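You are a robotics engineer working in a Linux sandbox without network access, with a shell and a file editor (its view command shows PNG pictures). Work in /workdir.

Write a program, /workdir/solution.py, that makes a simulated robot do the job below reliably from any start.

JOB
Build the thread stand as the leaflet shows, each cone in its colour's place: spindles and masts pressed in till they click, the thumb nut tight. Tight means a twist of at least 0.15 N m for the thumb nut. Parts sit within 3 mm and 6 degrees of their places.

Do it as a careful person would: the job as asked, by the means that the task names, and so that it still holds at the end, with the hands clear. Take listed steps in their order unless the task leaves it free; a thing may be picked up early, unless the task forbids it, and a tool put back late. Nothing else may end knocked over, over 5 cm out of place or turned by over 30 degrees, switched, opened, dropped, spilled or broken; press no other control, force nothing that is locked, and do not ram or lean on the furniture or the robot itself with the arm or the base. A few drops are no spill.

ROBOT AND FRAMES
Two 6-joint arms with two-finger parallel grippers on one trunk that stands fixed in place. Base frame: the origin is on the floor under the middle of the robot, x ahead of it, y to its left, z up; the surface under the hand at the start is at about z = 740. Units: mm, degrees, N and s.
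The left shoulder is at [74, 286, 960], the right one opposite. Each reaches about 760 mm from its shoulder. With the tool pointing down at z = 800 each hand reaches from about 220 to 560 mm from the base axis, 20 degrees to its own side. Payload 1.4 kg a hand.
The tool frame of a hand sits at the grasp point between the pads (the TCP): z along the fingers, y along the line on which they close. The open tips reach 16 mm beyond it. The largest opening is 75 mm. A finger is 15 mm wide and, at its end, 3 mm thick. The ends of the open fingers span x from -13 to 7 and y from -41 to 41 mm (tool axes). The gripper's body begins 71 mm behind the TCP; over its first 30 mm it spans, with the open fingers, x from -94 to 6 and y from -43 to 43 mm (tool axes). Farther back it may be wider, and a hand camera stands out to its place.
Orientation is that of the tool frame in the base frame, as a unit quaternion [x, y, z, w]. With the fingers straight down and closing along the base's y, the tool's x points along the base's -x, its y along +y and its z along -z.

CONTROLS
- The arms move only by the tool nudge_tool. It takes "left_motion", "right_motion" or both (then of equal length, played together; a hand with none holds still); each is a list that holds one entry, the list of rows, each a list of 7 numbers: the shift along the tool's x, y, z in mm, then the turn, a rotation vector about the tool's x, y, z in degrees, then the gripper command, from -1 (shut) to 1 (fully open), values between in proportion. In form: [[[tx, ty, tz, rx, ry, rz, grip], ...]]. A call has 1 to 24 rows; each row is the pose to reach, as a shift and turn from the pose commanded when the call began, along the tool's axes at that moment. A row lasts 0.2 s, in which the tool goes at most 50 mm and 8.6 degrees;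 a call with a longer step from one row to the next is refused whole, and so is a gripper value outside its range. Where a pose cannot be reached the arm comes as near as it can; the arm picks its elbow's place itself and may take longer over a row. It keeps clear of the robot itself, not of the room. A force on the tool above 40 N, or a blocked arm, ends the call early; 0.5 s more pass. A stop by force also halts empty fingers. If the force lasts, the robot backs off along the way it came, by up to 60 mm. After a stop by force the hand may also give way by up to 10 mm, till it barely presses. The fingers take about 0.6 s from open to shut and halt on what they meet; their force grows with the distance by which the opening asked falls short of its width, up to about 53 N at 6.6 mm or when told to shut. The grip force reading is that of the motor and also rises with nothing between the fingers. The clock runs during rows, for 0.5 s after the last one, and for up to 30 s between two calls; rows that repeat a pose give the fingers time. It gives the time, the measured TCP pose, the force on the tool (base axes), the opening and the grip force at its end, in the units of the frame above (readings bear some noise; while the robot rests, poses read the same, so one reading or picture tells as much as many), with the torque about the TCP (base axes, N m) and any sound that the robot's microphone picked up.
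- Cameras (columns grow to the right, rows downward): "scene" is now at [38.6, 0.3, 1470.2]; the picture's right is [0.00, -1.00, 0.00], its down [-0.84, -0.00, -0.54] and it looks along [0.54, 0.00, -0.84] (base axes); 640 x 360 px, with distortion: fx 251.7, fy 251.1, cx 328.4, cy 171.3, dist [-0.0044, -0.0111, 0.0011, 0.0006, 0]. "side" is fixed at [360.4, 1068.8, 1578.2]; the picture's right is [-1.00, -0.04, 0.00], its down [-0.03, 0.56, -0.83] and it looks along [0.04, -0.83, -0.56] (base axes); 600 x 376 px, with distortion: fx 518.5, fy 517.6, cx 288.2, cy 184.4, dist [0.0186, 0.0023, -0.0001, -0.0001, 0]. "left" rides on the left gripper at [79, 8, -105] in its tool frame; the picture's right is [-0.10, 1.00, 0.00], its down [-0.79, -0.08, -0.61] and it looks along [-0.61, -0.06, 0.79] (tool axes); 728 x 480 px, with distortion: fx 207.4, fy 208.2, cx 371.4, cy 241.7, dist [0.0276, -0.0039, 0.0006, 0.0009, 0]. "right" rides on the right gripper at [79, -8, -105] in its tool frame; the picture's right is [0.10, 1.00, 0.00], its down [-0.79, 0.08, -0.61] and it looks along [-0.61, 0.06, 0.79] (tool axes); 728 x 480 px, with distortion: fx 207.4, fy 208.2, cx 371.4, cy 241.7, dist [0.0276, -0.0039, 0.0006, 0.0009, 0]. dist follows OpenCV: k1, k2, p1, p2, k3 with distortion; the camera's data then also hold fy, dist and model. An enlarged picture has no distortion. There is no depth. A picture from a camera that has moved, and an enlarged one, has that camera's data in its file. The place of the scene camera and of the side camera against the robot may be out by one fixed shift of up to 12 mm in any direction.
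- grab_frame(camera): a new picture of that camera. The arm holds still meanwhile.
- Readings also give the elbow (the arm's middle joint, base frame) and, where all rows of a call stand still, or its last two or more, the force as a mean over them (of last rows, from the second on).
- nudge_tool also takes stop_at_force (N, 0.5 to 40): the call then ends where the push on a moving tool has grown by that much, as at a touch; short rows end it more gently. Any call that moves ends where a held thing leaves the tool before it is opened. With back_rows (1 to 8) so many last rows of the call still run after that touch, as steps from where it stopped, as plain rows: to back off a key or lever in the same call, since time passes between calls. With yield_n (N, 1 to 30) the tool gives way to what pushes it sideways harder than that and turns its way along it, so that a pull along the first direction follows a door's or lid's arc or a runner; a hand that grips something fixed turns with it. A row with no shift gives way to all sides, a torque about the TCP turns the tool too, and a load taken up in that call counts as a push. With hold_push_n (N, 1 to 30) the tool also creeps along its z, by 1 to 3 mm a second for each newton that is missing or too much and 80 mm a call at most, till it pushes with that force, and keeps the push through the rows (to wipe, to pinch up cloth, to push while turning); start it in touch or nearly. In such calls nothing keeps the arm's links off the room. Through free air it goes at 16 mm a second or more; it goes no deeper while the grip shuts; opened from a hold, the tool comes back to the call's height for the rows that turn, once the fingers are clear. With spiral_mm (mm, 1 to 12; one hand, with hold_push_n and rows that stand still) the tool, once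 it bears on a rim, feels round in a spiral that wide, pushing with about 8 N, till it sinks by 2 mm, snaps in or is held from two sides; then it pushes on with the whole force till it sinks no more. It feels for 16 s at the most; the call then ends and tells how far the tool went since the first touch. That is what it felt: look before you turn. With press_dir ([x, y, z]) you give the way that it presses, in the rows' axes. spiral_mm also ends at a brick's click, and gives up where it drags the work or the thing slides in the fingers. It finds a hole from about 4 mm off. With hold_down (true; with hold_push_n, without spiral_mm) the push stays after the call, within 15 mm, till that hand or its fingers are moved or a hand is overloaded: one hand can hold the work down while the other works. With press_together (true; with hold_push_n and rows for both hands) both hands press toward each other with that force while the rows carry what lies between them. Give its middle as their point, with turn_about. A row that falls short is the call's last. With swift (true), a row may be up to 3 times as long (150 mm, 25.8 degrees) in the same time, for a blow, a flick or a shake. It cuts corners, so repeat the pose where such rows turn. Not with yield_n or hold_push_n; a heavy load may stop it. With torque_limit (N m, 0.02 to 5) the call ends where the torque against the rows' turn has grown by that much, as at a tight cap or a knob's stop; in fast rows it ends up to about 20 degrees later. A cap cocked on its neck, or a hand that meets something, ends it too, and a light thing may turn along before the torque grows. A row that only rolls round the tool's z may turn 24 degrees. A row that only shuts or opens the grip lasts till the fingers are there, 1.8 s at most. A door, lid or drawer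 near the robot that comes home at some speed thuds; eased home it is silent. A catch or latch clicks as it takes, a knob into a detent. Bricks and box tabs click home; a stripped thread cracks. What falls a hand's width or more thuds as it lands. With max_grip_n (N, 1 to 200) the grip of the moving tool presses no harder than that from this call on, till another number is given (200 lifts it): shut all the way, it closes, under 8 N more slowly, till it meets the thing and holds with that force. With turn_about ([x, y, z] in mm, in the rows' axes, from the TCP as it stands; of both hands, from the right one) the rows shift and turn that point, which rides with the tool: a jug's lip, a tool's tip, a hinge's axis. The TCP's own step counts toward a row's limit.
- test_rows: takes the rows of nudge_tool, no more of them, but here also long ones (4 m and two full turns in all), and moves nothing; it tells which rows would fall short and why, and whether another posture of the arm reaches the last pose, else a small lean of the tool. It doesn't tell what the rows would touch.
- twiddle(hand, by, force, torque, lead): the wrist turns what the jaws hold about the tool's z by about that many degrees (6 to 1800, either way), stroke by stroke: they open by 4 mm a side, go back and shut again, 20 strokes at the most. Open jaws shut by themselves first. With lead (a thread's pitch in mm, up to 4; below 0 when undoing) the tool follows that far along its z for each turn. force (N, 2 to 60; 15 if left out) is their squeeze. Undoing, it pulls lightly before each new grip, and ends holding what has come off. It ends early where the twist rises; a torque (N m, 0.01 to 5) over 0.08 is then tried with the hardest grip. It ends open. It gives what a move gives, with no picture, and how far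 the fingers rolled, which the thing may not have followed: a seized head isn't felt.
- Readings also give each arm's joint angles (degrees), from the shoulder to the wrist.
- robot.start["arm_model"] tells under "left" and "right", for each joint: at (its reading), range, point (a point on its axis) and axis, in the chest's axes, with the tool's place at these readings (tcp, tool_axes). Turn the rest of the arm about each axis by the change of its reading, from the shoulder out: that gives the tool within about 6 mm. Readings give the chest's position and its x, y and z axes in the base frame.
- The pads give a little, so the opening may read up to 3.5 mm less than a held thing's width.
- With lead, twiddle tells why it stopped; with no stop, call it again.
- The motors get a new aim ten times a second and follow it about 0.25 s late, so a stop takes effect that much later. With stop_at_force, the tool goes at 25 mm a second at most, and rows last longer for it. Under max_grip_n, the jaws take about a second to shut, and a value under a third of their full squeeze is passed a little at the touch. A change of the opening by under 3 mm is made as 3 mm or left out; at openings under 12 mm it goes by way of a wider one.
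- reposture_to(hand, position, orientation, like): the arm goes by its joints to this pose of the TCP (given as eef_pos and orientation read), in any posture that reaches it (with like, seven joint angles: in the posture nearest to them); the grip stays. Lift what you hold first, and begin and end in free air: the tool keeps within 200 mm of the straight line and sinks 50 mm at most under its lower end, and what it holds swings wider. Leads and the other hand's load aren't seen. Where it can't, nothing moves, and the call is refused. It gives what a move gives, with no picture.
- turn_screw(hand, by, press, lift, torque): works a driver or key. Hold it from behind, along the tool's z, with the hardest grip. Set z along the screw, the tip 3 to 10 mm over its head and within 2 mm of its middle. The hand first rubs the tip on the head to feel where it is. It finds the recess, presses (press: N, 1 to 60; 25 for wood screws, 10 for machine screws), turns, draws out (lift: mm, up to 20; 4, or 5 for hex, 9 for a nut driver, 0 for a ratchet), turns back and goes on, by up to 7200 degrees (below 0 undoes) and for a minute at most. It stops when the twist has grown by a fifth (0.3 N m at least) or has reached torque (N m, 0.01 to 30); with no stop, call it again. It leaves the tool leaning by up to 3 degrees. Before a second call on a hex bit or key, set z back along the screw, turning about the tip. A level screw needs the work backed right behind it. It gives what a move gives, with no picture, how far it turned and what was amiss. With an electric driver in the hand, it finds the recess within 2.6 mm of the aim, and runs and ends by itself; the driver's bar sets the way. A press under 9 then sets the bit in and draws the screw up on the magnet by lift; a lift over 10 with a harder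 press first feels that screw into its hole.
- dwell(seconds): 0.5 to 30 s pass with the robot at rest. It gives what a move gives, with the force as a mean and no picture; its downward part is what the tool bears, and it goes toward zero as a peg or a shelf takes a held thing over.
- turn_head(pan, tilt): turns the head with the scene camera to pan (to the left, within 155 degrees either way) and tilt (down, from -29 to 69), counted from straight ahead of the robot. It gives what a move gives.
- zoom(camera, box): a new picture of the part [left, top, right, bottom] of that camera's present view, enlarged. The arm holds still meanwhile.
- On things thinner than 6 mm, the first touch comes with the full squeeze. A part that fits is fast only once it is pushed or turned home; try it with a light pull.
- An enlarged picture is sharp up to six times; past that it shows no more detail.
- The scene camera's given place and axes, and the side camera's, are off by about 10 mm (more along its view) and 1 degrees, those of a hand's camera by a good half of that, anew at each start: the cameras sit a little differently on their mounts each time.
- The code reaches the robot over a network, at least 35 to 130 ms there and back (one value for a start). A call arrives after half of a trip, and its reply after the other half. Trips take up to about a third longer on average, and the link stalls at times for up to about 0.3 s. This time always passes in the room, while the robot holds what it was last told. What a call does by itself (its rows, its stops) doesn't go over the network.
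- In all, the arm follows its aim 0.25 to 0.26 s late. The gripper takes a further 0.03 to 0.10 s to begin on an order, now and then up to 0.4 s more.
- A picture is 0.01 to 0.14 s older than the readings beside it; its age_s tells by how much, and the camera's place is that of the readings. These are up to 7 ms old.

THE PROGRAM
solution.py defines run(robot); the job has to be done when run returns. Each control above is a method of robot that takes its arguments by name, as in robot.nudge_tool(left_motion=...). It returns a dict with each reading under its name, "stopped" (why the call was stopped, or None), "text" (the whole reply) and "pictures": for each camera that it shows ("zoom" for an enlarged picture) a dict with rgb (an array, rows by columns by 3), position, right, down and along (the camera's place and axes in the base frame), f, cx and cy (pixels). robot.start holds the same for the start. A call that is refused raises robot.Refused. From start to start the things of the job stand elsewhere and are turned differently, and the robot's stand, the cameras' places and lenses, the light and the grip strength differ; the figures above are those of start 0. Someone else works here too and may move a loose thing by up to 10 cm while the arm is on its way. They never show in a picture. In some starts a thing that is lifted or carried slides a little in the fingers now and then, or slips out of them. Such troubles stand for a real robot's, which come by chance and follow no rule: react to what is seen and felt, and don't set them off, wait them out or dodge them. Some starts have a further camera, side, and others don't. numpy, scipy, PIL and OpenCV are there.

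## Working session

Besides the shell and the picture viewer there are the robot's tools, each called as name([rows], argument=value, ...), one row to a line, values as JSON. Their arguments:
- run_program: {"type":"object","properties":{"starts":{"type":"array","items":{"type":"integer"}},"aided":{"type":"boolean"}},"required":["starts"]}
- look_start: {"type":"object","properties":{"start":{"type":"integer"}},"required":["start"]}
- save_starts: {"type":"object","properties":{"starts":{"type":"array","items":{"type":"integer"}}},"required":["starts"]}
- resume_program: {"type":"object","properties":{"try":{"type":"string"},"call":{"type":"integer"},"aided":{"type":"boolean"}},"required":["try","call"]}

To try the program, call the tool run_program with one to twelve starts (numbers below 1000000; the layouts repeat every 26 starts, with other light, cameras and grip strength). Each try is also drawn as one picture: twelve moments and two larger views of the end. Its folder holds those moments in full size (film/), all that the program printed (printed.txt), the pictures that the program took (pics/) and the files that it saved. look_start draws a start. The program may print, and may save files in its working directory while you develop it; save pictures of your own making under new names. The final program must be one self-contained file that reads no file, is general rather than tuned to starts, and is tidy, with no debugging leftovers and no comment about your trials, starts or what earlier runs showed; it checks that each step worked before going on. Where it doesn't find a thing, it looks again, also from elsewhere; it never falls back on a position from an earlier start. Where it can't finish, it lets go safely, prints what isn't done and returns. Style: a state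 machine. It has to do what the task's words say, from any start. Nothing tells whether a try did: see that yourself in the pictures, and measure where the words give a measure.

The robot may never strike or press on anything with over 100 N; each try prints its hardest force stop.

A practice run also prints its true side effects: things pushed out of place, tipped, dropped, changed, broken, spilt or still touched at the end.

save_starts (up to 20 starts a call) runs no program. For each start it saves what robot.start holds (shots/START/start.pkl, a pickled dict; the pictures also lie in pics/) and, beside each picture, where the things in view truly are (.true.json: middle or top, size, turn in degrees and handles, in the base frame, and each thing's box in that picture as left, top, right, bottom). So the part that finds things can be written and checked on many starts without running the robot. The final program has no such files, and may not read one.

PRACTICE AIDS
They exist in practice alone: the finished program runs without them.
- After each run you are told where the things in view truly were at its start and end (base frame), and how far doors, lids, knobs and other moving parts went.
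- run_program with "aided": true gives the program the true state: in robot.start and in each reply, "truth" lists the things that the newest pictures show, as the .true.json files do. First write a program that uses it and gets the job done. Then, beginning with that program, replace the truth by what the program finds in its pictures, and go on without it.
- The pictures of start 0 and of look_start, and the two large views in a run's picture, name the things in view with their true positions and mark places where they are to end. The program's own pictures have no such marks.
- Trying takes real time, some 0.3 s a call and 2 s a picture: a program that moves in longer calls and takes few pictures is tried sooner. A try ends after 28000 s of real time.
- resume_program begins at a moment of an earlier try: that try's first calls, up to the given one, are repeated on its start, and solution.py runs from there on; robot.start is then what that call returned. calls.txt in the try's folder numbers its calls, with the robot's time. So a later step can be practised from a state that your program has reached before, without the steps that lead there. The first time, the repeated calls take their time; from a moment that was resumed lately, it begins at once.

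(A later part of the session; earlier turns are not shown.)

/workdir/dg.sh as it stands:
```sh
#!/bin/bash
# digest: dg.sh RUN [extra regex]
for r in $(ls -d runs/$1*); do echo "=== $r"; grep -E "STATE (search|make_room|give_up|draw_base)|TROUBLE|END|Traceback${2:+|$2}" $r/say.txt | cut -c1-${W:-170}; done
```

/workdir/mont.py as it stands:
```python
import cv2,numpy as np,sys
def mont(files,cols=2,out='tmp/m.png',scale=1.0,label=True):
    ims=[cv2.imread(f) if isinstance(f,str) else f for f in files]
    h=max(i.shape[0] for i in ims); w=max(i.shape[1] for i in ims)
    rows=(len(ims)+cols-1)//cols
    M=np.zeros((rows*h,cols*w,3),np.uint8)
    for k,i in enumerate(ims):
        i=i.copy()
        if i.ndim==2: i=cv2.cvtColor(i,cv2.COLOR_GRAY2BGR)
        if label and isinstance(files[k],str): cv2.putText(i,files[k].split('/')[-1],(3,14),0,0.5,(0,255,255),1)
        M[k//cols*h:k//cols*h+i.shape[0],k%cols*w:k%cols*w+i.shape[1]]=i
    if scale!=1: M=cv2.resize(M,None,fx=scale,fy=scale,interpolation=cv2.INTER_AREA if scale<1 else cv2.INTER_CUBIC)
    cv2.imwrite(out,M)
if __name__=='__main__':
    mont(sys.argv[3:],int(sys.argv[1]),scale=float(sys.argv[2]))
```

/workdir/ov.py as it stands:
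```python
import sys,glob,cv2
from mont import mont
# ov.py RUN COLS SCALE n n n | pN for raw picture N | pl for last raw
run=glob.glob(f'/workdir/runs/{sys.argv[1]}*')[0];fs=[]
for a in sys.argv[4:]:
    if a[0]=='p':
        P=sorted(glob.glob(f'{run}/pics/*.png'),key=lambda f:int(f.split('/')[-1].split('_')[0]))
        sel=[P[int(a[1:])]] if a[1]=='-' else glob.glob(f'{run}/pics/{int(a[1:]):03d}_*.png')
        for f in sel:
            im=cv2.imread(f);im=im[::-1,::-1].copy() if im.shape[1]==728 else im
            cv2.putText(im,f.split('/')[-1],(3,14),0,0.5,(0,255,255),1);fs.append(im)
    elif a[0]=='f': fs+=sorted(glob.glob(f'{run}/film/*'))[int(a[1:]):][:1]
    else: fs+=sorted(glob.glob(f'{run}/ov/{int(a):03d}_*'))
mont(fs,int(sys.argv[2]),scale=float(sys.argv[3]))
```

```bash
cd /workdir; ./dg.sh 029 | grep -v "STATE make_room tries [1-9][0-9 ]" | uniq -f1 -c | cut -c4-; echo; wc -l tmp/cover.txt; grep -E "NONE|clear|Trace|Error" tmp/cover.txt
```

```text
   1 === runs/029_start58
   1 [43] STATE draw_base tries 0 t 48.2
   1 [753] END pics 222 real 2710 cpu 75
   1 === runs/029_start59
   1 [47] STATE draw_base tries 0 t 45.1
   1 [313] TROUBLE Lost('the pink cone is not where it was last seen')
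   2 [354] TROUBLE Setback('the grip on the cone missed')
   1 [548] TROUBLE Setback('the guide does not sit in its place')
   1 [832] END pics 202 real 3077 cpu 82
   1 === runs/029_start61
   1 [47] STATE draw_base tries 0 t 47.3
   3 [98] TROUBLE Setback('the spindle does not go into its place')
  12 [131] TROUBLE Setback('there is no place to put the spindle down')
   1 [153] STATE give_up tries 16 t 269.7
   1 [156] END pics 60 real 724 cpu 23
   1 === runs/029_start63
   1 [43] STATE draw_base tries 0 t 47.1
   2 [185] TROUBLE Lost('the dish is out of reach')
   1 [219] STATE search tries 4 t 321.5
   1 [224] TROUBLE Lost('the dish is out of reach')
   1 [242] STATE search tries 6 t 337.9
   1 [245] TROUBLE Lost('the dish is out of reach')
   1 [263] STATE search tries 8 t 353.9
   1 [268] TROUBLE Lost('the dish is out of reach')
   1 [286] STATE search tries 10 t 371.9
   1 [292] TROUBLE Lost('the dish is out of reach')
   1 [311] STATE search tries 12 t 393.7
   1 [314] TROUBLE Lost('the dish is out of reach')
   1 [332] STATE search tries 14 t 410.4
   1 [335] TROUBLE Lost('the dish is out of reach')
   1 [335] STATE give_up tries 16 t 419.0
   1 [338] END pics 203 real 643 cpu 54
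   1 === runs/029_start66
   1 [43] STATE draw_base tries 0 t 50.0
   2 [324] TROUBLE Lost('the yellow cone cannot be gripped where it seems to lie')
   1 [359] STATE search tries 4 t 609.6
   1 [362] TROUBLE Lost('the yellow cone cannot be gripped where it seems to lie')
   1 [380] STATE search tries 6 t 621.9
   1 [383] TROUBLE Lost('the yellow cone cannot be gripped where it seems to lie')
   1 [401] STATE search tries 8 t 634.9
   1 [406] TROUBLE Lost('the yellow cone cannot be gripped where it seems to lie')
   1 [424] STATE search tries 10 t 648.3
   1 [429] TROUBLE Lost('the yellow cone cannot be gripped where it seems to lie')
   1 [447] STATE search tries 12 t 662.3
   1 [452] TROUBLE Lost('the yellow cone cannot be gripped where it seems to lie')
   1 [470] STATE search tries 14 t 676.6
   1 [475] TROUBLE Lost('the yellow cone cannot be gripped where it seems to lie')
   1 [475] STATE give_up tries 16 t 683.6
   1 [478] END pics 238 real 1140 cpu 72
   1 === runs/029_start67
   1 [43] STATE draw_base tries 0 t 49.1
   1 [294] TROUBLE Lost('the holder is not where it was last seen')
   1 [317] STATE search tries 2 t 517.0
   1 [322] TROUBLE Lost('the holder cannot be gripped where it seems to lie')
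   1 [344] STATE search tries 4 t 541.1
   1 [424] TROUBLE Setback('the grip on the holder missed')
   1 [429] TROUBLE Setback('the holder lies otherwise than planned for')
   1 [431] TROUBLE Lost('the holder cannot be gripped where it seems to lie')
   1 [524] TROUBLE Setback('the left arm was stopped: out of reach')
   1 [970] END pics 319 real 3156 cpu 131

236 tmp/cover.txt
026_start0 451 holder [811. 351. 755.] 95 r 761 None NONE 0.0
026_start0 470 holder [791. 377. 762.] 0 r 743 None NONE 0.0
026_start0 470 holder [783. 383. 755.] 95 r 737 None NONE 0.0
026_start0 491 holder [781. 229. 755.] 95 r 730 None NONE 0.0
026_start0 517 holder [778. 227. 755.] 95 r 727 None NONE 0.0
026_start0 565 navy cone [742. 274. 764.] 95 r 689 None NONE 0.1
026_start0 753 guide [637. -71. 776.] 0 r 612 None clear 1.2
026_start0 875 nut [ 496. -150.  775.] 0 r 451 None NONE 1.2
026_start0 895 nut [ 623. -190.  756.] 0 r 561 None NONE 0.3
026_start0 918 nut [ 627. -187.  756.] 0 r 565 None NONE 0.3
027_start53 163 dish [783. 370. 746.] 0 r 737 None NONE 0.0
027_start53 184 dish [775. 258. 746.] 0 r 725 None NONE 0.0
027_start53 205 dish [764. 393. 746.] 0 r 721 None NONE 0.0
027_start53 413 navy cone [748. 139. 764.] 95 r 714 None NONE 0.1
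027_start53 503 guide [ 589. -267.  757.] 0 r 557 None clear 1.4
027_start56 290 pink cone [720. 160. 764.] 95 r 682 None NONE 0.2
027_start56 310 navy cone [811. 283. 764.] 95 r 757 None NONE 0.0
027_start56 310 navy cone [832. 273. 764.] 95 r 779 None NONE 0.0
027_start56 328 yellow cone [729. 267. 764.] 95 r 676 None NONE 0.2
027_start56 328 yellow cone [687. 452. 764.] 95 r 649 None NONE 0.4
027_start62 320 holder [844. 287. 762.] 0 r 794 None NONE 0.0
027_start62 320 holder [840. 306. 755.] 95 r 790 None NONE 0.0
027_start62 348 holder [769. 371. 762.] 0 r 722 None NONE 0.1
027_start62 348 holder [817. 345. 755.] 95 r 767 None NONE 0.0
027_start62 364 holder [835. 236. 762.] 0 r 786 None NONE 0.0
027_start62 364 holder [717. 367. 755.] 95 r 670 None NONE 0.3
027_start64 228 holder [713.  18. 755.] 95 r 699 None NONE 0.1
027_start64 257 holder [630.  38. 764.] 95 r 615 None NONE 1.4
027_start64 347 yellow cone [793. 300. 764.] 95 r 719 None NONE 0.0
027_start65 175 dish [869. 228. 746.] 0 r 812 None NONE 0.0
027_start65 206 dish [824. 242. 746.] 0 r 766 None NONE 0.0
```

```bash
cd /workdir; awk -F'[][]' '$2>=72 && $2<=135' runs/029_start61/say.txt | cut -c1-190 | sed 's/  */ /g' | head -70
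```

```text
[75] STATE check tries 1 t 115.1
[76] fit14 locate sup 0.91/440 lens[-0.1 0.1 -0.1 0.1 -0.0 -0.0] base[0.8 -0.5 0.0 -0.0 0.0 0.1]
[76] fit15 spindle sup 0.91/139 spindle[0.2 0.1 0.3 -0.4 -0.3 0.0]
[76] SEATED spindle True [-0.59 0.66 0.32] 0.6 yaw 19.7 115.1 T[500.0, -50.0, 805.0] y-71.0 t0
[76] STATE choose tries 0 t 115.1
[77] glance 
[77] STATE take tries 1 t 115.1
[77] MOVE spindle [ 367.95 -287.05 752.8 ] 0 l p35 az-59 d0 $1.3 -> seat l p35 az-31 d0 $1.3
[79] fit16 locate sup 0.79/581 lens[0.6 0.7 0.0 0.1 0.1 0.1] base[0.0 0.0 0.0 0.0 0.0 0.0]
[79] fit17 spindle sup 0.79/136 spindle[-0.2 0.5 0.4 -0.8 -0.4 0.0]
[79] grip spindle l p35 az-59 d0 $1.3 shift [-0.57 1.13 0.33 -0.75 -0.42 0.01]
[82] gap 7.0 miss [ 0.17 0.73 -0.73 0.23 -0.05 -0.15]
[83] STATE carry tries 1 t 128.8
[84] fit18 spindle sup 0.80/84 spindle[0.0 0.2 -0.3 0.8 0.1 -0.1]
[84] in hand True [-0.44 0.97 -0.47 -0.64 -0.04 0.06] 7.0
[84] STATE insert tries 1 t 128.8
[89] fit19 locate sup 0.81/788 lens[-1.0 0.2 0.4 0.1 -0.0 -0.2] lens[-0.8 -0.8 0.7 -0.1 -0.0 -0.1] base[0.3 0.4 0.0 0.0 -0.0 0.2] 0.79 0.82
[89] fit20 spindle sup 0.54/198 spindle[-1.1 0.8 3.0 0.7 1.2 0.1] 0.62 0.44
[89] fit21 spindle sup 0.58/198 spindle[-1.2 0.8 3.0 0.9 1.4 -0.0] 0.64 0.52
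[90] aligned 2 [ 1.73 -0.49 -12.65 -0.37 -1.02 0.46] [-0.3 -0.16 15.77 -0.04 0.22 29.9 ]
[93] glided [-0.17 -0.53 15.32 0.11 -0.09 30.13]
[94] push 0.9 12.3 0.0 [-0.29 -0.36 15.15 0.14 -0.03 30.1 ] [-2.3 2.5 4.3]
[95] push 1.5 15.2 2.0 [ 0.74 0.67 15.48 0.6 0.17 30.28] [-2.1 0.7 4.4]
[96] push 1.5 15.5 3.5 [ 0.84 0.73 15.52 0.6 0.29 30.21] [-2.4 0.4 2.8]
[97] push 1.5 15.5 5.0 [ 1.39 0.82 14.73 0.65 0.53 30.02] [-8.4 3.8 6.4]
[98] TROUBLE Setback('the spindle does not go into its place')
[98] STATE recover tries 2 t 174.3
[100] STATE carry tries 2 t 177.6
[101] fit22 spindle sup 0.53/82 spindle[0.8 -0.4 0.3 -0.4 -0.8 0.0]
[101] fit23 spindle sup 0.57/123 spindle[0.4 -0.1 0.8 -5.6 -8.9 -0.5]
[101] in hand True [-0.69 0.43 -3.77 -0.59 -0.81 0.01] 7.0
[101] STATE insert tries 2 t 177.6
[103] fit24 locate sup 0.82/425 lens[-0.1 0.2 -0.1 0.1 0.1 0.0] base[0.0 -0.1 0.0 -0.0 -0.0 0.1]
[103] fit25 spindle sup 0.54/77 spindle[-0.0 0.2 0.1 0.0 -0.1 0.0]
[103] fit26 spindle sup 0.61/114 spindle[-1.2 0.9 1.4 -3.4 -6.1 -0.1]
[104] aligned 1 [-0.88 -0.33 -6.12 -0.13 0.17 -0.1 ] [ 0.7 -0.04 16.57 0.08 -0.14 30. ]
[105] glided [ 0.93 -0.56 15.38 -0.11 -0.31 30. ]
[106] push 0.9 12.4 0.0 [ 1.02 -0.3 15.39 -0.06 -0.13 30.04] [-1.2 0.7 2.9]
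[107] push 1.5 15.4 2.0 [ 1.28 0.51 15.3 0.35 0.22 30.32] [-2.2 1.6 1.9]
[108] push 1.5 15.3 3.5 [ 1.73 0.58 14.98 0.6 0.25 29.92] [-2.7 0.8 5. ]
[109] push 1.5 15.0 5.0 [ 2. 0.49 14.83 0.54 0.32 30.01] [-3.6 1.2 3.9]
[110] TROUBLE Setback('the spindle does not go into its place')
[110] STATE recover tries 3 t 202.3
[112] STATE carry tries 3 t 205.6
[113] fit27 spindle sup 0.54/115 spindle[-0.1 0.1 2.1 -0.1 -0.1 0.0]
[113] fit28 spindle sup 0.60/122 spindle[0.7 -0.4 1.1 -5.4 -8.0 -0.4]
[113] in hand True [-0.46 0.17 -5.88 -0.42 -0.75 -0.03] 7.0
[113] STATE insert tries 3 t 205.6
[118] fit29 locate sup 0.79/741 lens[0.3 0.3 0.2 -0.0 -0.0 0.0] lens[-0.4 -0.9 -0.3 -0.0 0.1 -0.0] base[-0.6 -0.7 0.0 0.0 -0.0 -0.2] 0.82 0.74
[118] fit30 spindle sup 0.56/190 spindle[-0.3 0.2 -4.1 0.5 1.0 0.1] 0.60 0.51
[118] fit31 spindle sup 0.53/197 spindle[-7.4 5.1 -1.4 1.7 2.3 0.3] 0.57 0.47
[120] aligned 2 [-1.27 -0.24 -4.75 -0.37 -0.83 -0.16] [-0.18 -0.2 15.5 0.06 -0.08 30.21]
[123] glided [ 1.16 0.34 13.58 -0.12 -0.21 30.19]
[124] push 0.9 10.6 0.0 [ 0.93 -0.06 13.13 -0.18 -0.38 30.08] [-0.6 0.3 2.8]
[125] push 1.5 13.1 2.0 [ 1.36 0.95 13.16 0.32 -0.05 30.28] [-1.9 0.3 1.9]
[126] push 1.5 13.2 3.5 [ 1.88 1.35 12.98 0.63 0.32 30.03] [-2.2 1.8 4.2]
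[127] push 1.5 13.0 5.0 [ 2.19 1.6 12.91 0.64 0.44 30. ] [-3.5 1.3 5.3]
[128] TROUBLE Setback('the spindle does not go into its place')
[128] STATE recover tries 4 t 246.8
[130] STATE carry tries 4 t 250.0
[131] fit32 spindle sup 0.56/83 spindle[-0.2 0.1 -0.9 0.1 0.3 0.0]
[131] fit33 spindle sup 0.56/107 spindle[3.5 -2.3 1.7 -4.5 -6.8 -0.3]
[131] in hand True [-0.56 0.34 4.95 -0.72 -1.27 0.01] 6.7
[131] TROUBLE Setback('there is no place to put the spindle down')
[131] STATE recover tries 5 t 250.0
[132] STATE carry tries 5 t 251.8
[133] fit34 spindle sup 0.55/83 spindle[-0.3 0.4 1.0 0.4 0.0 -0.0]
[133] fit35 spindle sup 0.56/92 spindle[-3.1 2.3 -3.2 1.2 1.6 0.1]
[133] in hand True [-0.22 0.25 3.96 -1.15 -1.25 0.07] 6.7
[133] TROUBLE Setback('there is no place to put the spindle down')
```

```bash
cd /workdir; python3 ov.py 029_start61 3 0.65 18 21 23 31
```

```text
(no output)
```

View /workdir/tmp/m.png

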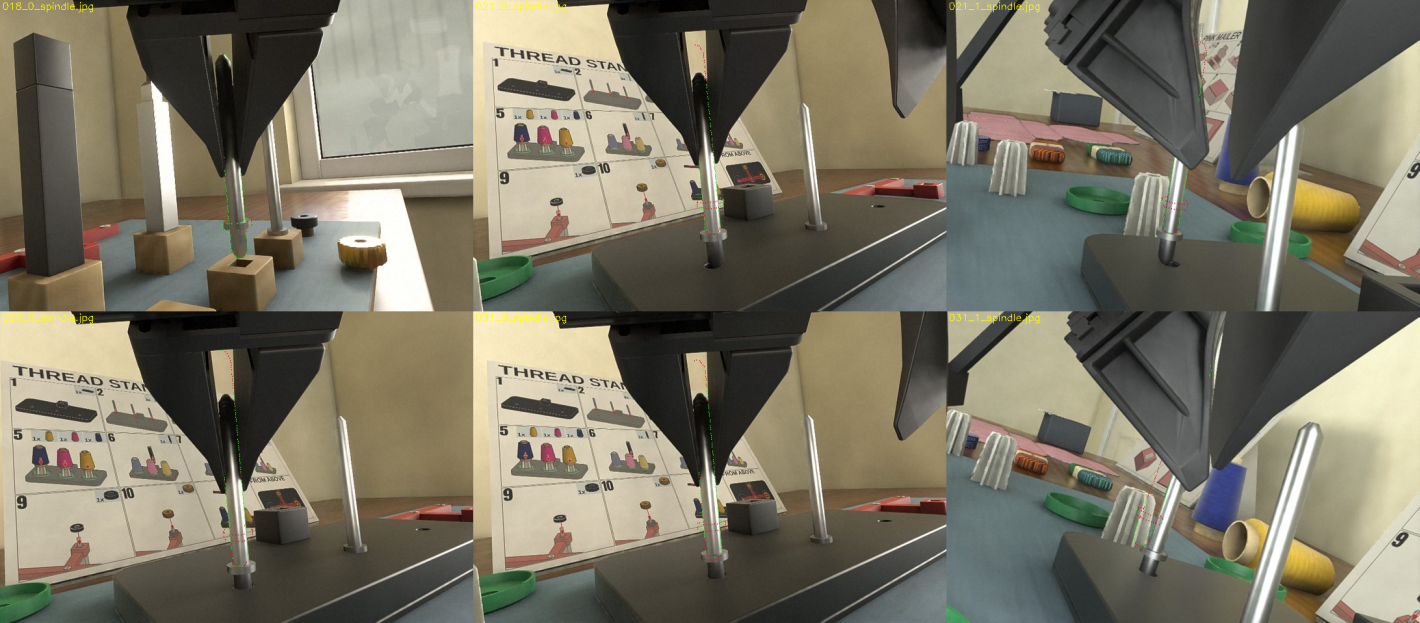

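```bash
cd /workdir; wc -l src/*.py; ls runs | tail -20
```

```text
    18 src/00_head.py
   115 src/10_math.py
   191 src/20_shape.py
   156 src/25_parts.py
   226 src/30_vision.py
   138 src/40_kinematics.py
   295 src/45_robot.py
   220 src/50_world.py
   259 src/55_plan.py
   297 src/57_survey.py
    81 src/58_search.py
   314 src/60_steps.py
   120 src/65_nut.py
   221 src/70_machine.py
   128 src/95_dev.py
  2779 total
025_start33
025_start34
025_start35
025_start36
025_start37
026_start0
026_start28
027_start53
027_start56
027_start57
027_start62
027_start64
027_start65
028_start64
029_start58
029_start59
029_start61
029_start63
029_start66
029_start67
```

```bash
cd /workdir; cat src/00_head.py src/25_parts.py src/55_plan.py
```

```text
"""Builds the thread stand as its leaflet shows."""

import contextlib
import copy
import functools
import itertools
import operator

import cv2
import numpy as np
from scipy.linalg import block_diag
from scipy.sparse.csgraph import dijkstra
from scipy.spatial import ConvexHull
from scipy.spatial.transform import Rotation


class Setback(Exception):
    """A step did not work out; the state machine decides what to try next."""
# ---------------------------------------------------------------- the things of the job

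TABLE_TOP, MAT_TOP = 740.0, 749.0
MAT_HALF = np.array([159.8, 420.0])
PLATE_TOP, SOCKET_X, SOCKET_TOP, PITCH_Y = 19.2, 67.0, 44.5, 85.0
LEAFLET_FACE = frame(about(1, -60), (0, 0, 3))

# The leaflet's steps: for each part, its name and its place in the base's axes.
ROW = (0, PITCH_Y, -PITCH_Y)
LEAFLET = [
    [('spindle', (0, y, 6)) for y in ROW],
    [('dish', (0, y, 20)) for y in ROW],
    [('holder', (0, y, 24)) for y in ROW],
    [(f'{colour} cone', (0, y, 24)) for colour, y in zip(('pink', 'navy', 'yellow'), ROW)],
    [('black mast', (SOCKET_X, 0, 23))],
    [('silver mast', (SOCKET_X, 0, 133))],
    [('guide', (SOCKET_X, 0, 245))],
    [('collar', (SOCKET_X, 0, 261))],
    [('nut', (SOCKET_X, 0, 269))],
]


def mat_shape():
    x, y = MAT_HALF
    return Shape(2.5).rim(rectangle(-x, x, -y, y), 0, hole=True).box(-x, x, -y, y, -9, 0)


def base_shape():
    shape = Shape().prism(rectangle(-39.1, 89.8, -130, 130, 20), 0, PLATE_TOP, foot=False)
    shape.prism(square(31.0, SOCKET_X), PLATE_TOP, SOCKET_TOP, foot=False)
    for y in (-PITCH_Y, 0, PITCH_Y):
        shape.rim(circle(4.2, (0, y), 20), PLATE_TOP, hole=True)
    return shape.rim(square(12.55, SOCKET_X), SOCKET_TOP, hole=True)


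def spindle_shape():
    shape = Shape().drum(0, 1.9, 3, 3.9, top=False).drum(3, 3.9, 14, 3.9, False, False).drum(14, 6.8, 17, 6.8)
    return shape.drum(17, 3.9, 95, 3.9, False, False).drum(95, 3.9, 99, 1.7, False)


def dish_shape():
    shape = Shape().drum(0, 27.1, 1.9, 29.1, top=False, full=False).drum(1.9, 29.1, 11, 29.1, full=False)
    shape.wall(2, 11, 27, 29).rim(circle(27), 11, hole=True).bore(7.5, 0, 4)
    return shape.solid(np.vstack([level(circle(27, count=16), z) for z in (0, 4)]))


def holder_shape():
    shape = Shape().drum(0, 7.9, 45, 7.9, False, False).bore(4.5, 0, 45)
    profile = np.array([[17.2, 0], [13.7, 41], [10.85, 45]])
    for k in range(8):
        out, side = heading(45 * k), heading(45 * k + 90)
        ridge = np.outer(profile[:, 0], out) + np.outer(profile[:, 1], EZ)
        for way in (-side, side):
            shape.edge(out * 8 + way * 1.2, ridge[0] + way * 1.2, way)
            shape.edge(ridge[0] + way * 1.2, ridge[1] + way * 1.2, way, out)
            shape.edge(ridge[1] + way * 1.2, ridge[2] + way * 1.2, way, unit(out + EZ))
        if k < 4:
            shape.solid(np.vstack([r + way * 1.2 for r in (ridge, ridge * (-1, -1, 1)) for way in (-side, side)]))
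    return shape


def cone_shape():
    shape = Shape().drum(0, 20.1, 8, 19.6, top=False).drum(8.7, 27.7, 96, 19.6).rim(circle(18.6), 0, -1, True)
    return shape.drum(98, 12.4, 105, 11.9, False).rim(circle(10.3), 105, hole=True)


def black_shape():
    shape = Shape().prism(square(12), 0, 22.5, top=False).prism(square(17.7), 22.3, 132)
    return shape.rim(square(12.6), 132, hole=True)


def silver_shape():
    shape = Shape().prism(square(12), 0, 22.5, top=False).prism(square(15.7), 22.3, 111.8)
    shape.prism(square(10), 111.7, 123, False, False).box(-4, 4, -4, 4, 123, 128)
    return shape.drum(128, 2.8, 146.7, 2.8, False, False).drum(146.7, 2.8, 148, 2, False)


def guide_shape():
    shape = Shape().prism(square(23.5), 0, 15.8).rim(square(10.8), 15.8, hole=True)
    shape.prism(rectangle(-76, -58, -97.8, 97.8), 0, 9.8).prism(rectangle(-60, -10, -7.6, 7.6), 0, 9.8)
    for y in (-PITCH_Y, 0, PITCH_Y):
        shape.rim(circle(5.8, (-SOCKET_X, y), 20), 11, hole=True)
    return shape


def nut_shape():
    shape = Shape().drum(0, 7.4, 2.9, 7.4, top=False).drum(2.9, 12.6, 14, 12.6, False, False, False)
    return shape.prism(circle(11.7), 2.9, 14).bore(3.2, 0, 14)


def leaflet_shape():
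    face = apply(LEAFLET_FACE, level(rectangle(0, 300, -211, 211), 0))
    shape = Shape(4.0).solid(np.vstack([face, face * (1, 1, 0)]))
    for a, b in zip(face, np.roll(face, -1, 0)):
        shape.edge(a, b, LEAFLET_FACE[:3, 2])
    return shape


def finger_shape(side):
    """A finger, with its inner face on y = 0."""
    tip = [(x, t, 15.6) for x in (-5, 6.3) for t in (0, 2.2)]
    waist = [(x, t, -13) for x in (-30, 6.5) for t in (0, 7)]
    root = [(x, t, z) for x, z in ((-65, -50), (6, -50), (-80, -70), (6, -70)) for t in (0, 24)]
    shape = Shape().solid(np.array(tip + waist) * (1, side, 1)).solid(np.array(waist + root) * (1, side, 1))
    for a, b in (((-4.33, -0.43, 15), (-40.5, 1.38, -25)), ((6.3, 2.09, 14.5), (6.54, 6.82, -12.8)),
                 ((6.54, 6.82, -12.8), (6.04, 23.1, -50)), ((5.3, 0.3, 15.6), (5.3, 2.5, 15.6))):
        shape.edge(np.multiply(a, (1, side, 1)), np.multiply(b, (1, side, 1)), EX)
    return shape


SHAPES = {
    'table': Shape().box(-100, 1200, -1200, 1200, -100, 0),
    'trunk': Shape().box(-200, 170, -420, 420, 600, 915).box(-100, 70, -70, 70, 900, 1600),
    'mat': mat_shape(),
    'leaflet': leaflet_shape(),
    'spindle block': Shape().prism(square(24.7), 0, 17.8),
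    'mast block': Shape().prism(square(28.4), 0, 24.5),
    'peg': Shape().drum(0, 7, 8, 7, top=False),
    'base': base_shape(),
    'spindle': spindle_shape(),
    'dish': dish_shape(),
    'holder': holder_shape(),
    'cone': cone_shape(),
    'black mast': black_shape(),
    'silver mast': silver_shape(),
    'guide': guide_shape(),
    'collar': Shape().drum(0.3, 10.9, 7.65, 10.9).bore(3.8, 0, 8),
    'nut': nut_shape(),
    'finger': finger_shape(1),
    'thumb': finger_shape(-1),
    'palm': Shape().box(-94, 6, -43, 43, -101, -66).box(-76, -12, -32, 32, -205, -101),
    'lens': Shape().box(-14, 14, -14, 14, -25, 2),
}


class Part(Body):
    """A part to be fitted; `sunk` is how far it must rise to come free."""

    def __init__(self, name, pose, sunk=0.0, parent=None):
        super().__init__('cone' if name.endswith('cone') else name, pose, parent)
        self.name = name
        self.sunk = sunk
        self.seat = None
        self.onward = []

    @property
    def corners(self):
        return apply(self.pose, self.shape.beads)


class Seat(Part):
    """The place of a part in the stand, and the leaflet's step that fills it."""

    def __init__(self, step, name, place, base):
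        super().__init__(name, shift(*place), parent=base)
        self.step = step
# ---------------------------------------------------------------- choosing grips

def lying(foot_radius, top_radius, length):
    """The pose of a tapered part on its side."""
    slope = np.degrees(np.arctan2(foot_radius - top_radius, length))
    return frame(about(1, 90 + slope), (0, 0, foot_radius * np.cos(np.radians(slope))))


def capsized(height):
    return frame(about(1, 180), (0, 0, height))


class Kind:
    """How parts of one kind are held, how they may rest, and how they go into their places.

    A hold is a point on the part, the bearing from which the fingers come, the part's width there,
    the point between the fingers that meets it, and a price.
    """

    def __init__(self, name, turn, holds, pitch, force, rests, lead, within,
                 free=99.0, level=0.0, near=3.5, drop=0.0, proud=0.0, snaps=False):
        self.name = name
        self.spins = spin(np.arange(0, 360, turn))
        self.round = turn < 90
        self.holds, self.pitch, self.force, self.rests = holds, pitch, force, rests
        self.lead, self.within, self.free, self.level, self.near = lead, within, free, level, near
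        self.drop, self.proud, self.snaps = drop, proud, snaps

    def grips(self):
        """Tool poses in the part's axes, their widths and their prices."""
        part, found = [Body(self.name, np.eye(4))], []
        for point, azimuth, width, pad, price in self.holds:
            pitch = self.pitch + np.arange(-180, 180, 7.5)
            R = aimed(azimuth, pitch)
            tools = frame(R, np.subtract(point, R @ np.array(pad, float)))
            finger = FINGER_BALLS + (0, width / 2 + 7, 0, 0)
            balls = np.vstack([finger, finger * (1, -1, 1, 1), PALM_BALLS, (84, 0, -111, 28)])
            free = clearance(apply(tools, balls[:, :3]), balls[:, 3], part) > 1
            prices = price + np.minimum(((pitch - self.pitch) / 22) ** 2, 5)
            found += [(t, width, p) for t, p in zip(tools[free], prices[free])]
        return tuple(np.array(x) for x in zip(*found))


FLAT = np.eye(4)
DEEP, MIDWAY, TIP = (-2, 0, 2), (0, 0, 7), (2, 0, 11)
GUIDE_HOLDS = [(point, azimuth + way, width, pad, price) for way in (0, 180) for point, azimuth, width, pad, price in (
    ((0, 0, 11), 0, 23.5, MIDWAY, 0), ((-30, 0, 8), 0, 15.2, TIP, 1.5),
    ((-SOCKET_X, -30, 8), 90, 18, TIP, 2.5), ((-SOCKET_X, 30, 8), 90, 18, TIP, 2.5))]
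KINDS = {kind.name: kind for kind in (
    Kind('base', 360, [((SOCKET_X, 0, 36), 0, 31, MIDWAY, 0)], pitch=50, force=200, rests=[FLAT], lead=0, within=2.0),
    Kind('spindle', 10, [((0, 0, 52), 0, 8, DEEP, 0), ((0, 0, 52), 0, 8, (3, 0, 13), 3)],
         pitch=50, force=200, rests=[frame(about(1, 92), (0, 0, 7.3))], lead=14, within=1.1, level=2, snaps=True),
    Kind('dish', 10, [((0, 0, 8.5), 0, 58, TIP, 0), ((-7, 0, 8.5), 0, 57, TIP, 4)],
         pitch=45, force=20, rests=[FLAT, capsized(11)], lead=86, within=2.0, free=2.5, near=1.0),
    Kind('holder', 11.25, [((0, 0, 32), 0, 29, DEEP, 0), ((0, 0, 30), 0, 28, MIDWAY, 1.5)],
         pitch=45, force=40, rests=[FLAT, lying(15.9, 12.6, 40), capsized(45)], lead=82, within=1.5, drop=24),
    Kind('cone', 10, [((0, 0, 72), 0, 44, DEEP, 0), ((0, 0, 55), 0, 47, DEEP, 1), ((0, 0, 86), 0, 42, MIDWAY, 2)],
         pitch=40, force=25, rests=[FLAT, lying(27.9, 19.6, 96)], lead=82, within=2.5, free=0, drop=6),
    Kind('black mast', 90, [((0, 0, 118), 0, 18, DEEP, 0), ((0, 0, 122), 0, 18, MIDWAY, 1), ((0, 0, 80), 0, 18, TIP, 3)],
         pitch=42, force=200, rests=[frame(about(1, 90), (0, 0, 9))], lead=22.5, within=1.0, level=2, snaps=True),
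    Kind('silver mast', 90, [((0, 0, 55), 0, 16, DEEP, 0), ((0, 0, 80), 0, 16, DEEP, 1), ((0, 0, 65), 0, 16, TIP, 3)],
         pitch=42, force=200, rests=[frame(about(1, 90), (0, 0, 8))], lead=22.5, within=1.0, level=2, snaps=True),
    Kind('guide', 360, GUIDE_HOLDS,
         pitch=45, force=40, rests=[FLAT, frame(about(1, 184), (0, 0, 15.8))], lead=37, within=1.0, near=2, proud=1),
    Kind('collar', 10, [((0, 0, 5.5), 0, 22, TIP, 0), ((0, 0, 6), 0, 22, (3, 0, 13), 2)],
         pitch=45, force=25, rests=[FLAT, lying(11, 11, 8)], lead=20.5, within=0.7, near=4, drop=6, proud=2),
    Kind('nut', 10, [((0, 0, 10.5), 0, 25, (1, 0, 9), 0)],
         pitch=45, force=25, rests=[FLAT, lying(12.3, 12.3, 14), capsized(14)], lead=12.5, within=0.7,
         level=7.5, near=2.5, proud=8),
)}


def opening(width):
    return min(OPEN, width + 22)


class Reach:
    """One checked way to hold a part at a site: by which arm and grip, and from where the hand comes."""

    def __init__(self, arm, grip, width, tool, standoff, drop=0.0, price=0.0):
        self.arm, self.grip, self.width, self.tool = arm, grip, width, tool
        self.standoff, self.drop, self.price = standoff, drop, price


class Site:
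    """A pose of a part, and the price of each way (arm and grip) to hold it there.

    The part leaves or enters the site straight from above. A part in a hand keeps its present grip.
    """

    def __init__(self, world, part, pose, lift=0.0, drop=0.0):
        self.world, self.part, self.pose, self.drop = world, part, pose, drop
        self.rise = EZ * (max(lift, 10) + 10)
        kind = KINDS[part.kind]
        self.grips, self.widths, prices = kind.grips
        holder = next((arm for arm in world.arms if arm.load is part), None)
        if holder:
            self.grips, self.widths, prices = (inv(part.pose) @ holder.tool.pose)[None], [holder.gap + 1], np.zeros(1)
        self.tools = pose @ kind.spins @ self.grips[:, None]
        self.prices = np.concatenate([self.estimate(arm) + (prices[:, None] / 2 if holder in (None, arm) else np.inf)
                                      for arm in world.arms])
        self.price = self.prices.min(1)
        self.reaches = {}

    def estimate(self, arm):
        tools = self.tools
        outward = unit((self.pose[:3, 3] - arm.root) * (1, 1, 0))
        likely = ((tools[..., 2, 2] < 0.05) & (np.abs(tools[..., 2, 1]) < 0.62) & (tools[..., :3, 2] @ outward > -0.6)
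                  & (apply(tools, arm.model.mount()[:3, 3])[..., 2] > TABLE_TOP + 12))
        prices = np.full(tools.shape[:2], np.inf)
        if likely.any():
            q = arm.model.solve(np.stack([tools[likely], moved(tools[likely], self.rise)]))
            room = slack(q).min(0)
            price = (8 / (np.maximum(room, 0) + 2) + ((q[0, :, 4] - 90) / 60) ** 2 + (q[0, :, 5] / 130) ** 2
                     + (tools[likely][:, 2, 1] / 0.4) ** 2 + (np.maximum(36 - q[1, :, 2], 0) / 8) ** 2)
            prices[likely] = np.where(room > 0, price, np.inf)
        return prices

    def check(self, way):
        """Looks for a free approach for this way of holding, and settles its price."""
        arm, grip = self.world.arms[way // len(self.grips)], way % len(self.grips)
        spins = [k for k in np.argsort(self.prices[way]) if np.isfinite(self.prices[way, k])][:14]
        best = None
        for k in spins:
            if best and self.prices[way, k] >= best.price:
                break
            reach = self.approach(arm, grip, self.tools[grip, k], self.prices[way, k])
            if reach and (not best or reach.price < best.price):
                best = reach
        self.reaches[way] = best
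        self.price[way] = best.price if best else np.inf

    def best(self):
        """The cheapest way that has a free approach, or None."""
        while np.isfinite(self.price.min()) and self.price.argmin() not in self.reaches:
            self.check(self.price.argmin())
        return self.reaches.get(self.price.argmin())

    def approach(self, arm, grip, tool, price):
        width = self.widths[grip]
        rest = self.world.obstacles(arm, [self.part])
        floors = [b for b in rest if b.kind in ('table', 'mat', 'base')]
        rest = [b for b in rest if b not in floors and b.kind != 'clutter']

        def room(tools, gap, extra=()):
            q = arm.model.solve(np.array(tools))
            if slack(q).min() < 0:
                return -1.0
            balls = arm.balls(q, gap)
            if clearance(*balls, floors).min() < 0.4:
                return -1.0
            return clearance(*balls, [*rest, *extra]).min()

        for drop in np.arange(0, self.drop + 1, 3):
            low = moved(tool, unit(self.rise) * drop)
            gap = min(room([low], opening(width)), room([moved(tool, self.rise * t) for t in (0.5, 1)], width))
            if gap > 1.5:
                break
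        else:
            return None
        itself = [Body(self.part.kind, self.pose)]
        for standoff in (-45 * tool[:3, 2], 40 * unit(EZ - tool[:3, 2]), 40 * EZ, -45 * unit(tool[:3, 2] * (1, 1, 0))):
            way_in = room([moved(low, standoff * t) for t in (0.25, 0.5, 0.75, 1)], opening(width), itself)
            if way_in > 1.5:
                hand = arm.balls(arm.model.solve(np.array([low, moved(low, standoff / 2)])), opening(width))
                brush = max(4 - clearance(*hand, self.world.clutter).min(), 0)
                price += 6 / min(gap, way_in) + drop / 8 + brush / 2
                return Reach(arm, self.grips[grip], width, tool, standoff, drop, price)
        return None


def cheapest_chain(sites):
    """The ways and sites that take a part from the first site to the second; None if there are none."""
    count = len(sites)
    for _ in range(900):
        prices = np.array([site.price for site in sites]) + 4
        graph = np.full((count + prices.shape[1],) * 2, np.inf)
        graph[:count, count:], graph[count:, :count] = prices, prices.T
        length, after = dijkstra(graph, indices=1, return_predecessors=True)
        if not np.isfinite(length[0]):
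            return None
        chain = [0]
        while chain[-1] != 1:
            chain.append(after[chain[-1]])
        links = [(sites[min(pair)], max(pair) - count) for pair in zip(chain, chain[1:])]
        unchecked = [(site, way) for site, way in links if way not in site.reaches]
        if not unchecked:
            return [(site, site.reaches[way]) for site, way in links]
        for site, way in unchecked:
            site.check(way)
    return None


def spare_sites(world, part, count=90):
    """Free places within easy reach where the part could be put down for a new grip."""
    kind, draw = KINDS[part.kind], world.dice.uniform
    others = [b for b in world.things() if b not in (part, world.mat)]
    front = world.mat.at[0] - MAT_HALF[0]
    poses = [pose for pose in part.onward if clearance(apply(pose, part.shape.beads)[None], 0.0, others)[0] > 8]
    for rest in [rest for rest in kind.rests if rest is FLAT or (abs(rest[2, 2]) < 0.5 and part.axis[2] < 0.9)]:
        spots = np.c_[draw(front + 25, 620, 700), draw(-560, 560, 700), np.full(700, MAT_TOP)]
        tried = frame(about(2, draw(0, 360, 700)), spots) @ frame(p=-apply(rest, part.shape.ball[0]) * (1, 1, 0)) @ rest
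        beads = apply(tried, part.shape.beads)
        beyond = world.off_mat(beads)[0]
        tried[beyond.min(1) > 0, 2, 3] -= MAT_TOP - TABLE_TOP
        beside = (beyond.min(1) > 12) & (beyond.max(1) < 130) & (beads[..., 0].min(1) > front + 5)
        flat = (beyond.max(1) < -5) | beside
        room = clearance(beads, 0.0, others, 60.0)
        distance = norm(np.abs(spots[:, :2]) - ROOT[:2], axis=1)
        order = np.argsort(np.abs(distance - 380) / 4 - room + draw(0, 25, 700))
        share = 14 if kind.round and rest is FLAT else count
        poses += [tried[k] for k in order if flat[k] and room[k] > 14][:share]
    return [Site(world, part, pose, drop=6 if part.parent else 0) for pose in poses]


def seat_site(world, part, seat):
    kind = KINDS[part.kind]
    return Site(world, part, seat.pose, kind.lead, kind.drop)


class Move:
    """A part's next move: how it is taken, and where and how it is put. Without a seat it is only put down."""

    def __init__(self, part, chain, seat):
        self.part = part
        (self.source, self.taking), (self.target, self.putting) = chain[:2]
        self.seat = seat if len(chain) == 2 else None
        self.price = sum(reach.price + 4 for _, reach in chain)
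        self.onward = [site.pose for site, _ in chain[3:-1:2]]
        self.attempts = 0


def plan(world, parts, seat):
    """The cheapest move that brings one of the parts to the seat, or nearer to it; None if there is none."""
    ends = [[Site(world, part, part.pose, part.sunk), seat_site(world, part, seat)] for part in parts if part.name == seat.name]
    moves = []
    for spare in (False, True):
        for source, target in ends:
            if source.best() and not any(spare and move.price < 21 for move in moves):
                chain = cheapest_chain([source, target] + (spare_sites(world, source.part) if spare else []))
                moves += [Move(source.part, chain, seat)] if chain else []
    return min(moves, key=lambda move: move.price, default=None)


def plan_clearing(world, parts):
    """A move that takes away a loose neighbour which keeps the hands from one of these parts, or None."""
    for part in parts:
        for neighbour in sorted(world.loose(), key=lambda p: norm(p.middle - part.middle))[1:4]:
            without = copy.copy(world)
            without.parts = [p for p in world.parts if p is not neighbour]
            if not Site(without, part, part.pose, part.sunk).best():
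                continue
            source = Site(world, neighbour, neighbour.pose, neighbour.sunk)
            for site in spare_sites(world, neighbour):
                chain = norm(site.pose[:3, 3] - part.middle) > 150 and cheapest_chain([source, site])
                if chain:
                    return Move(neighbour, chain, None)
    return None
```

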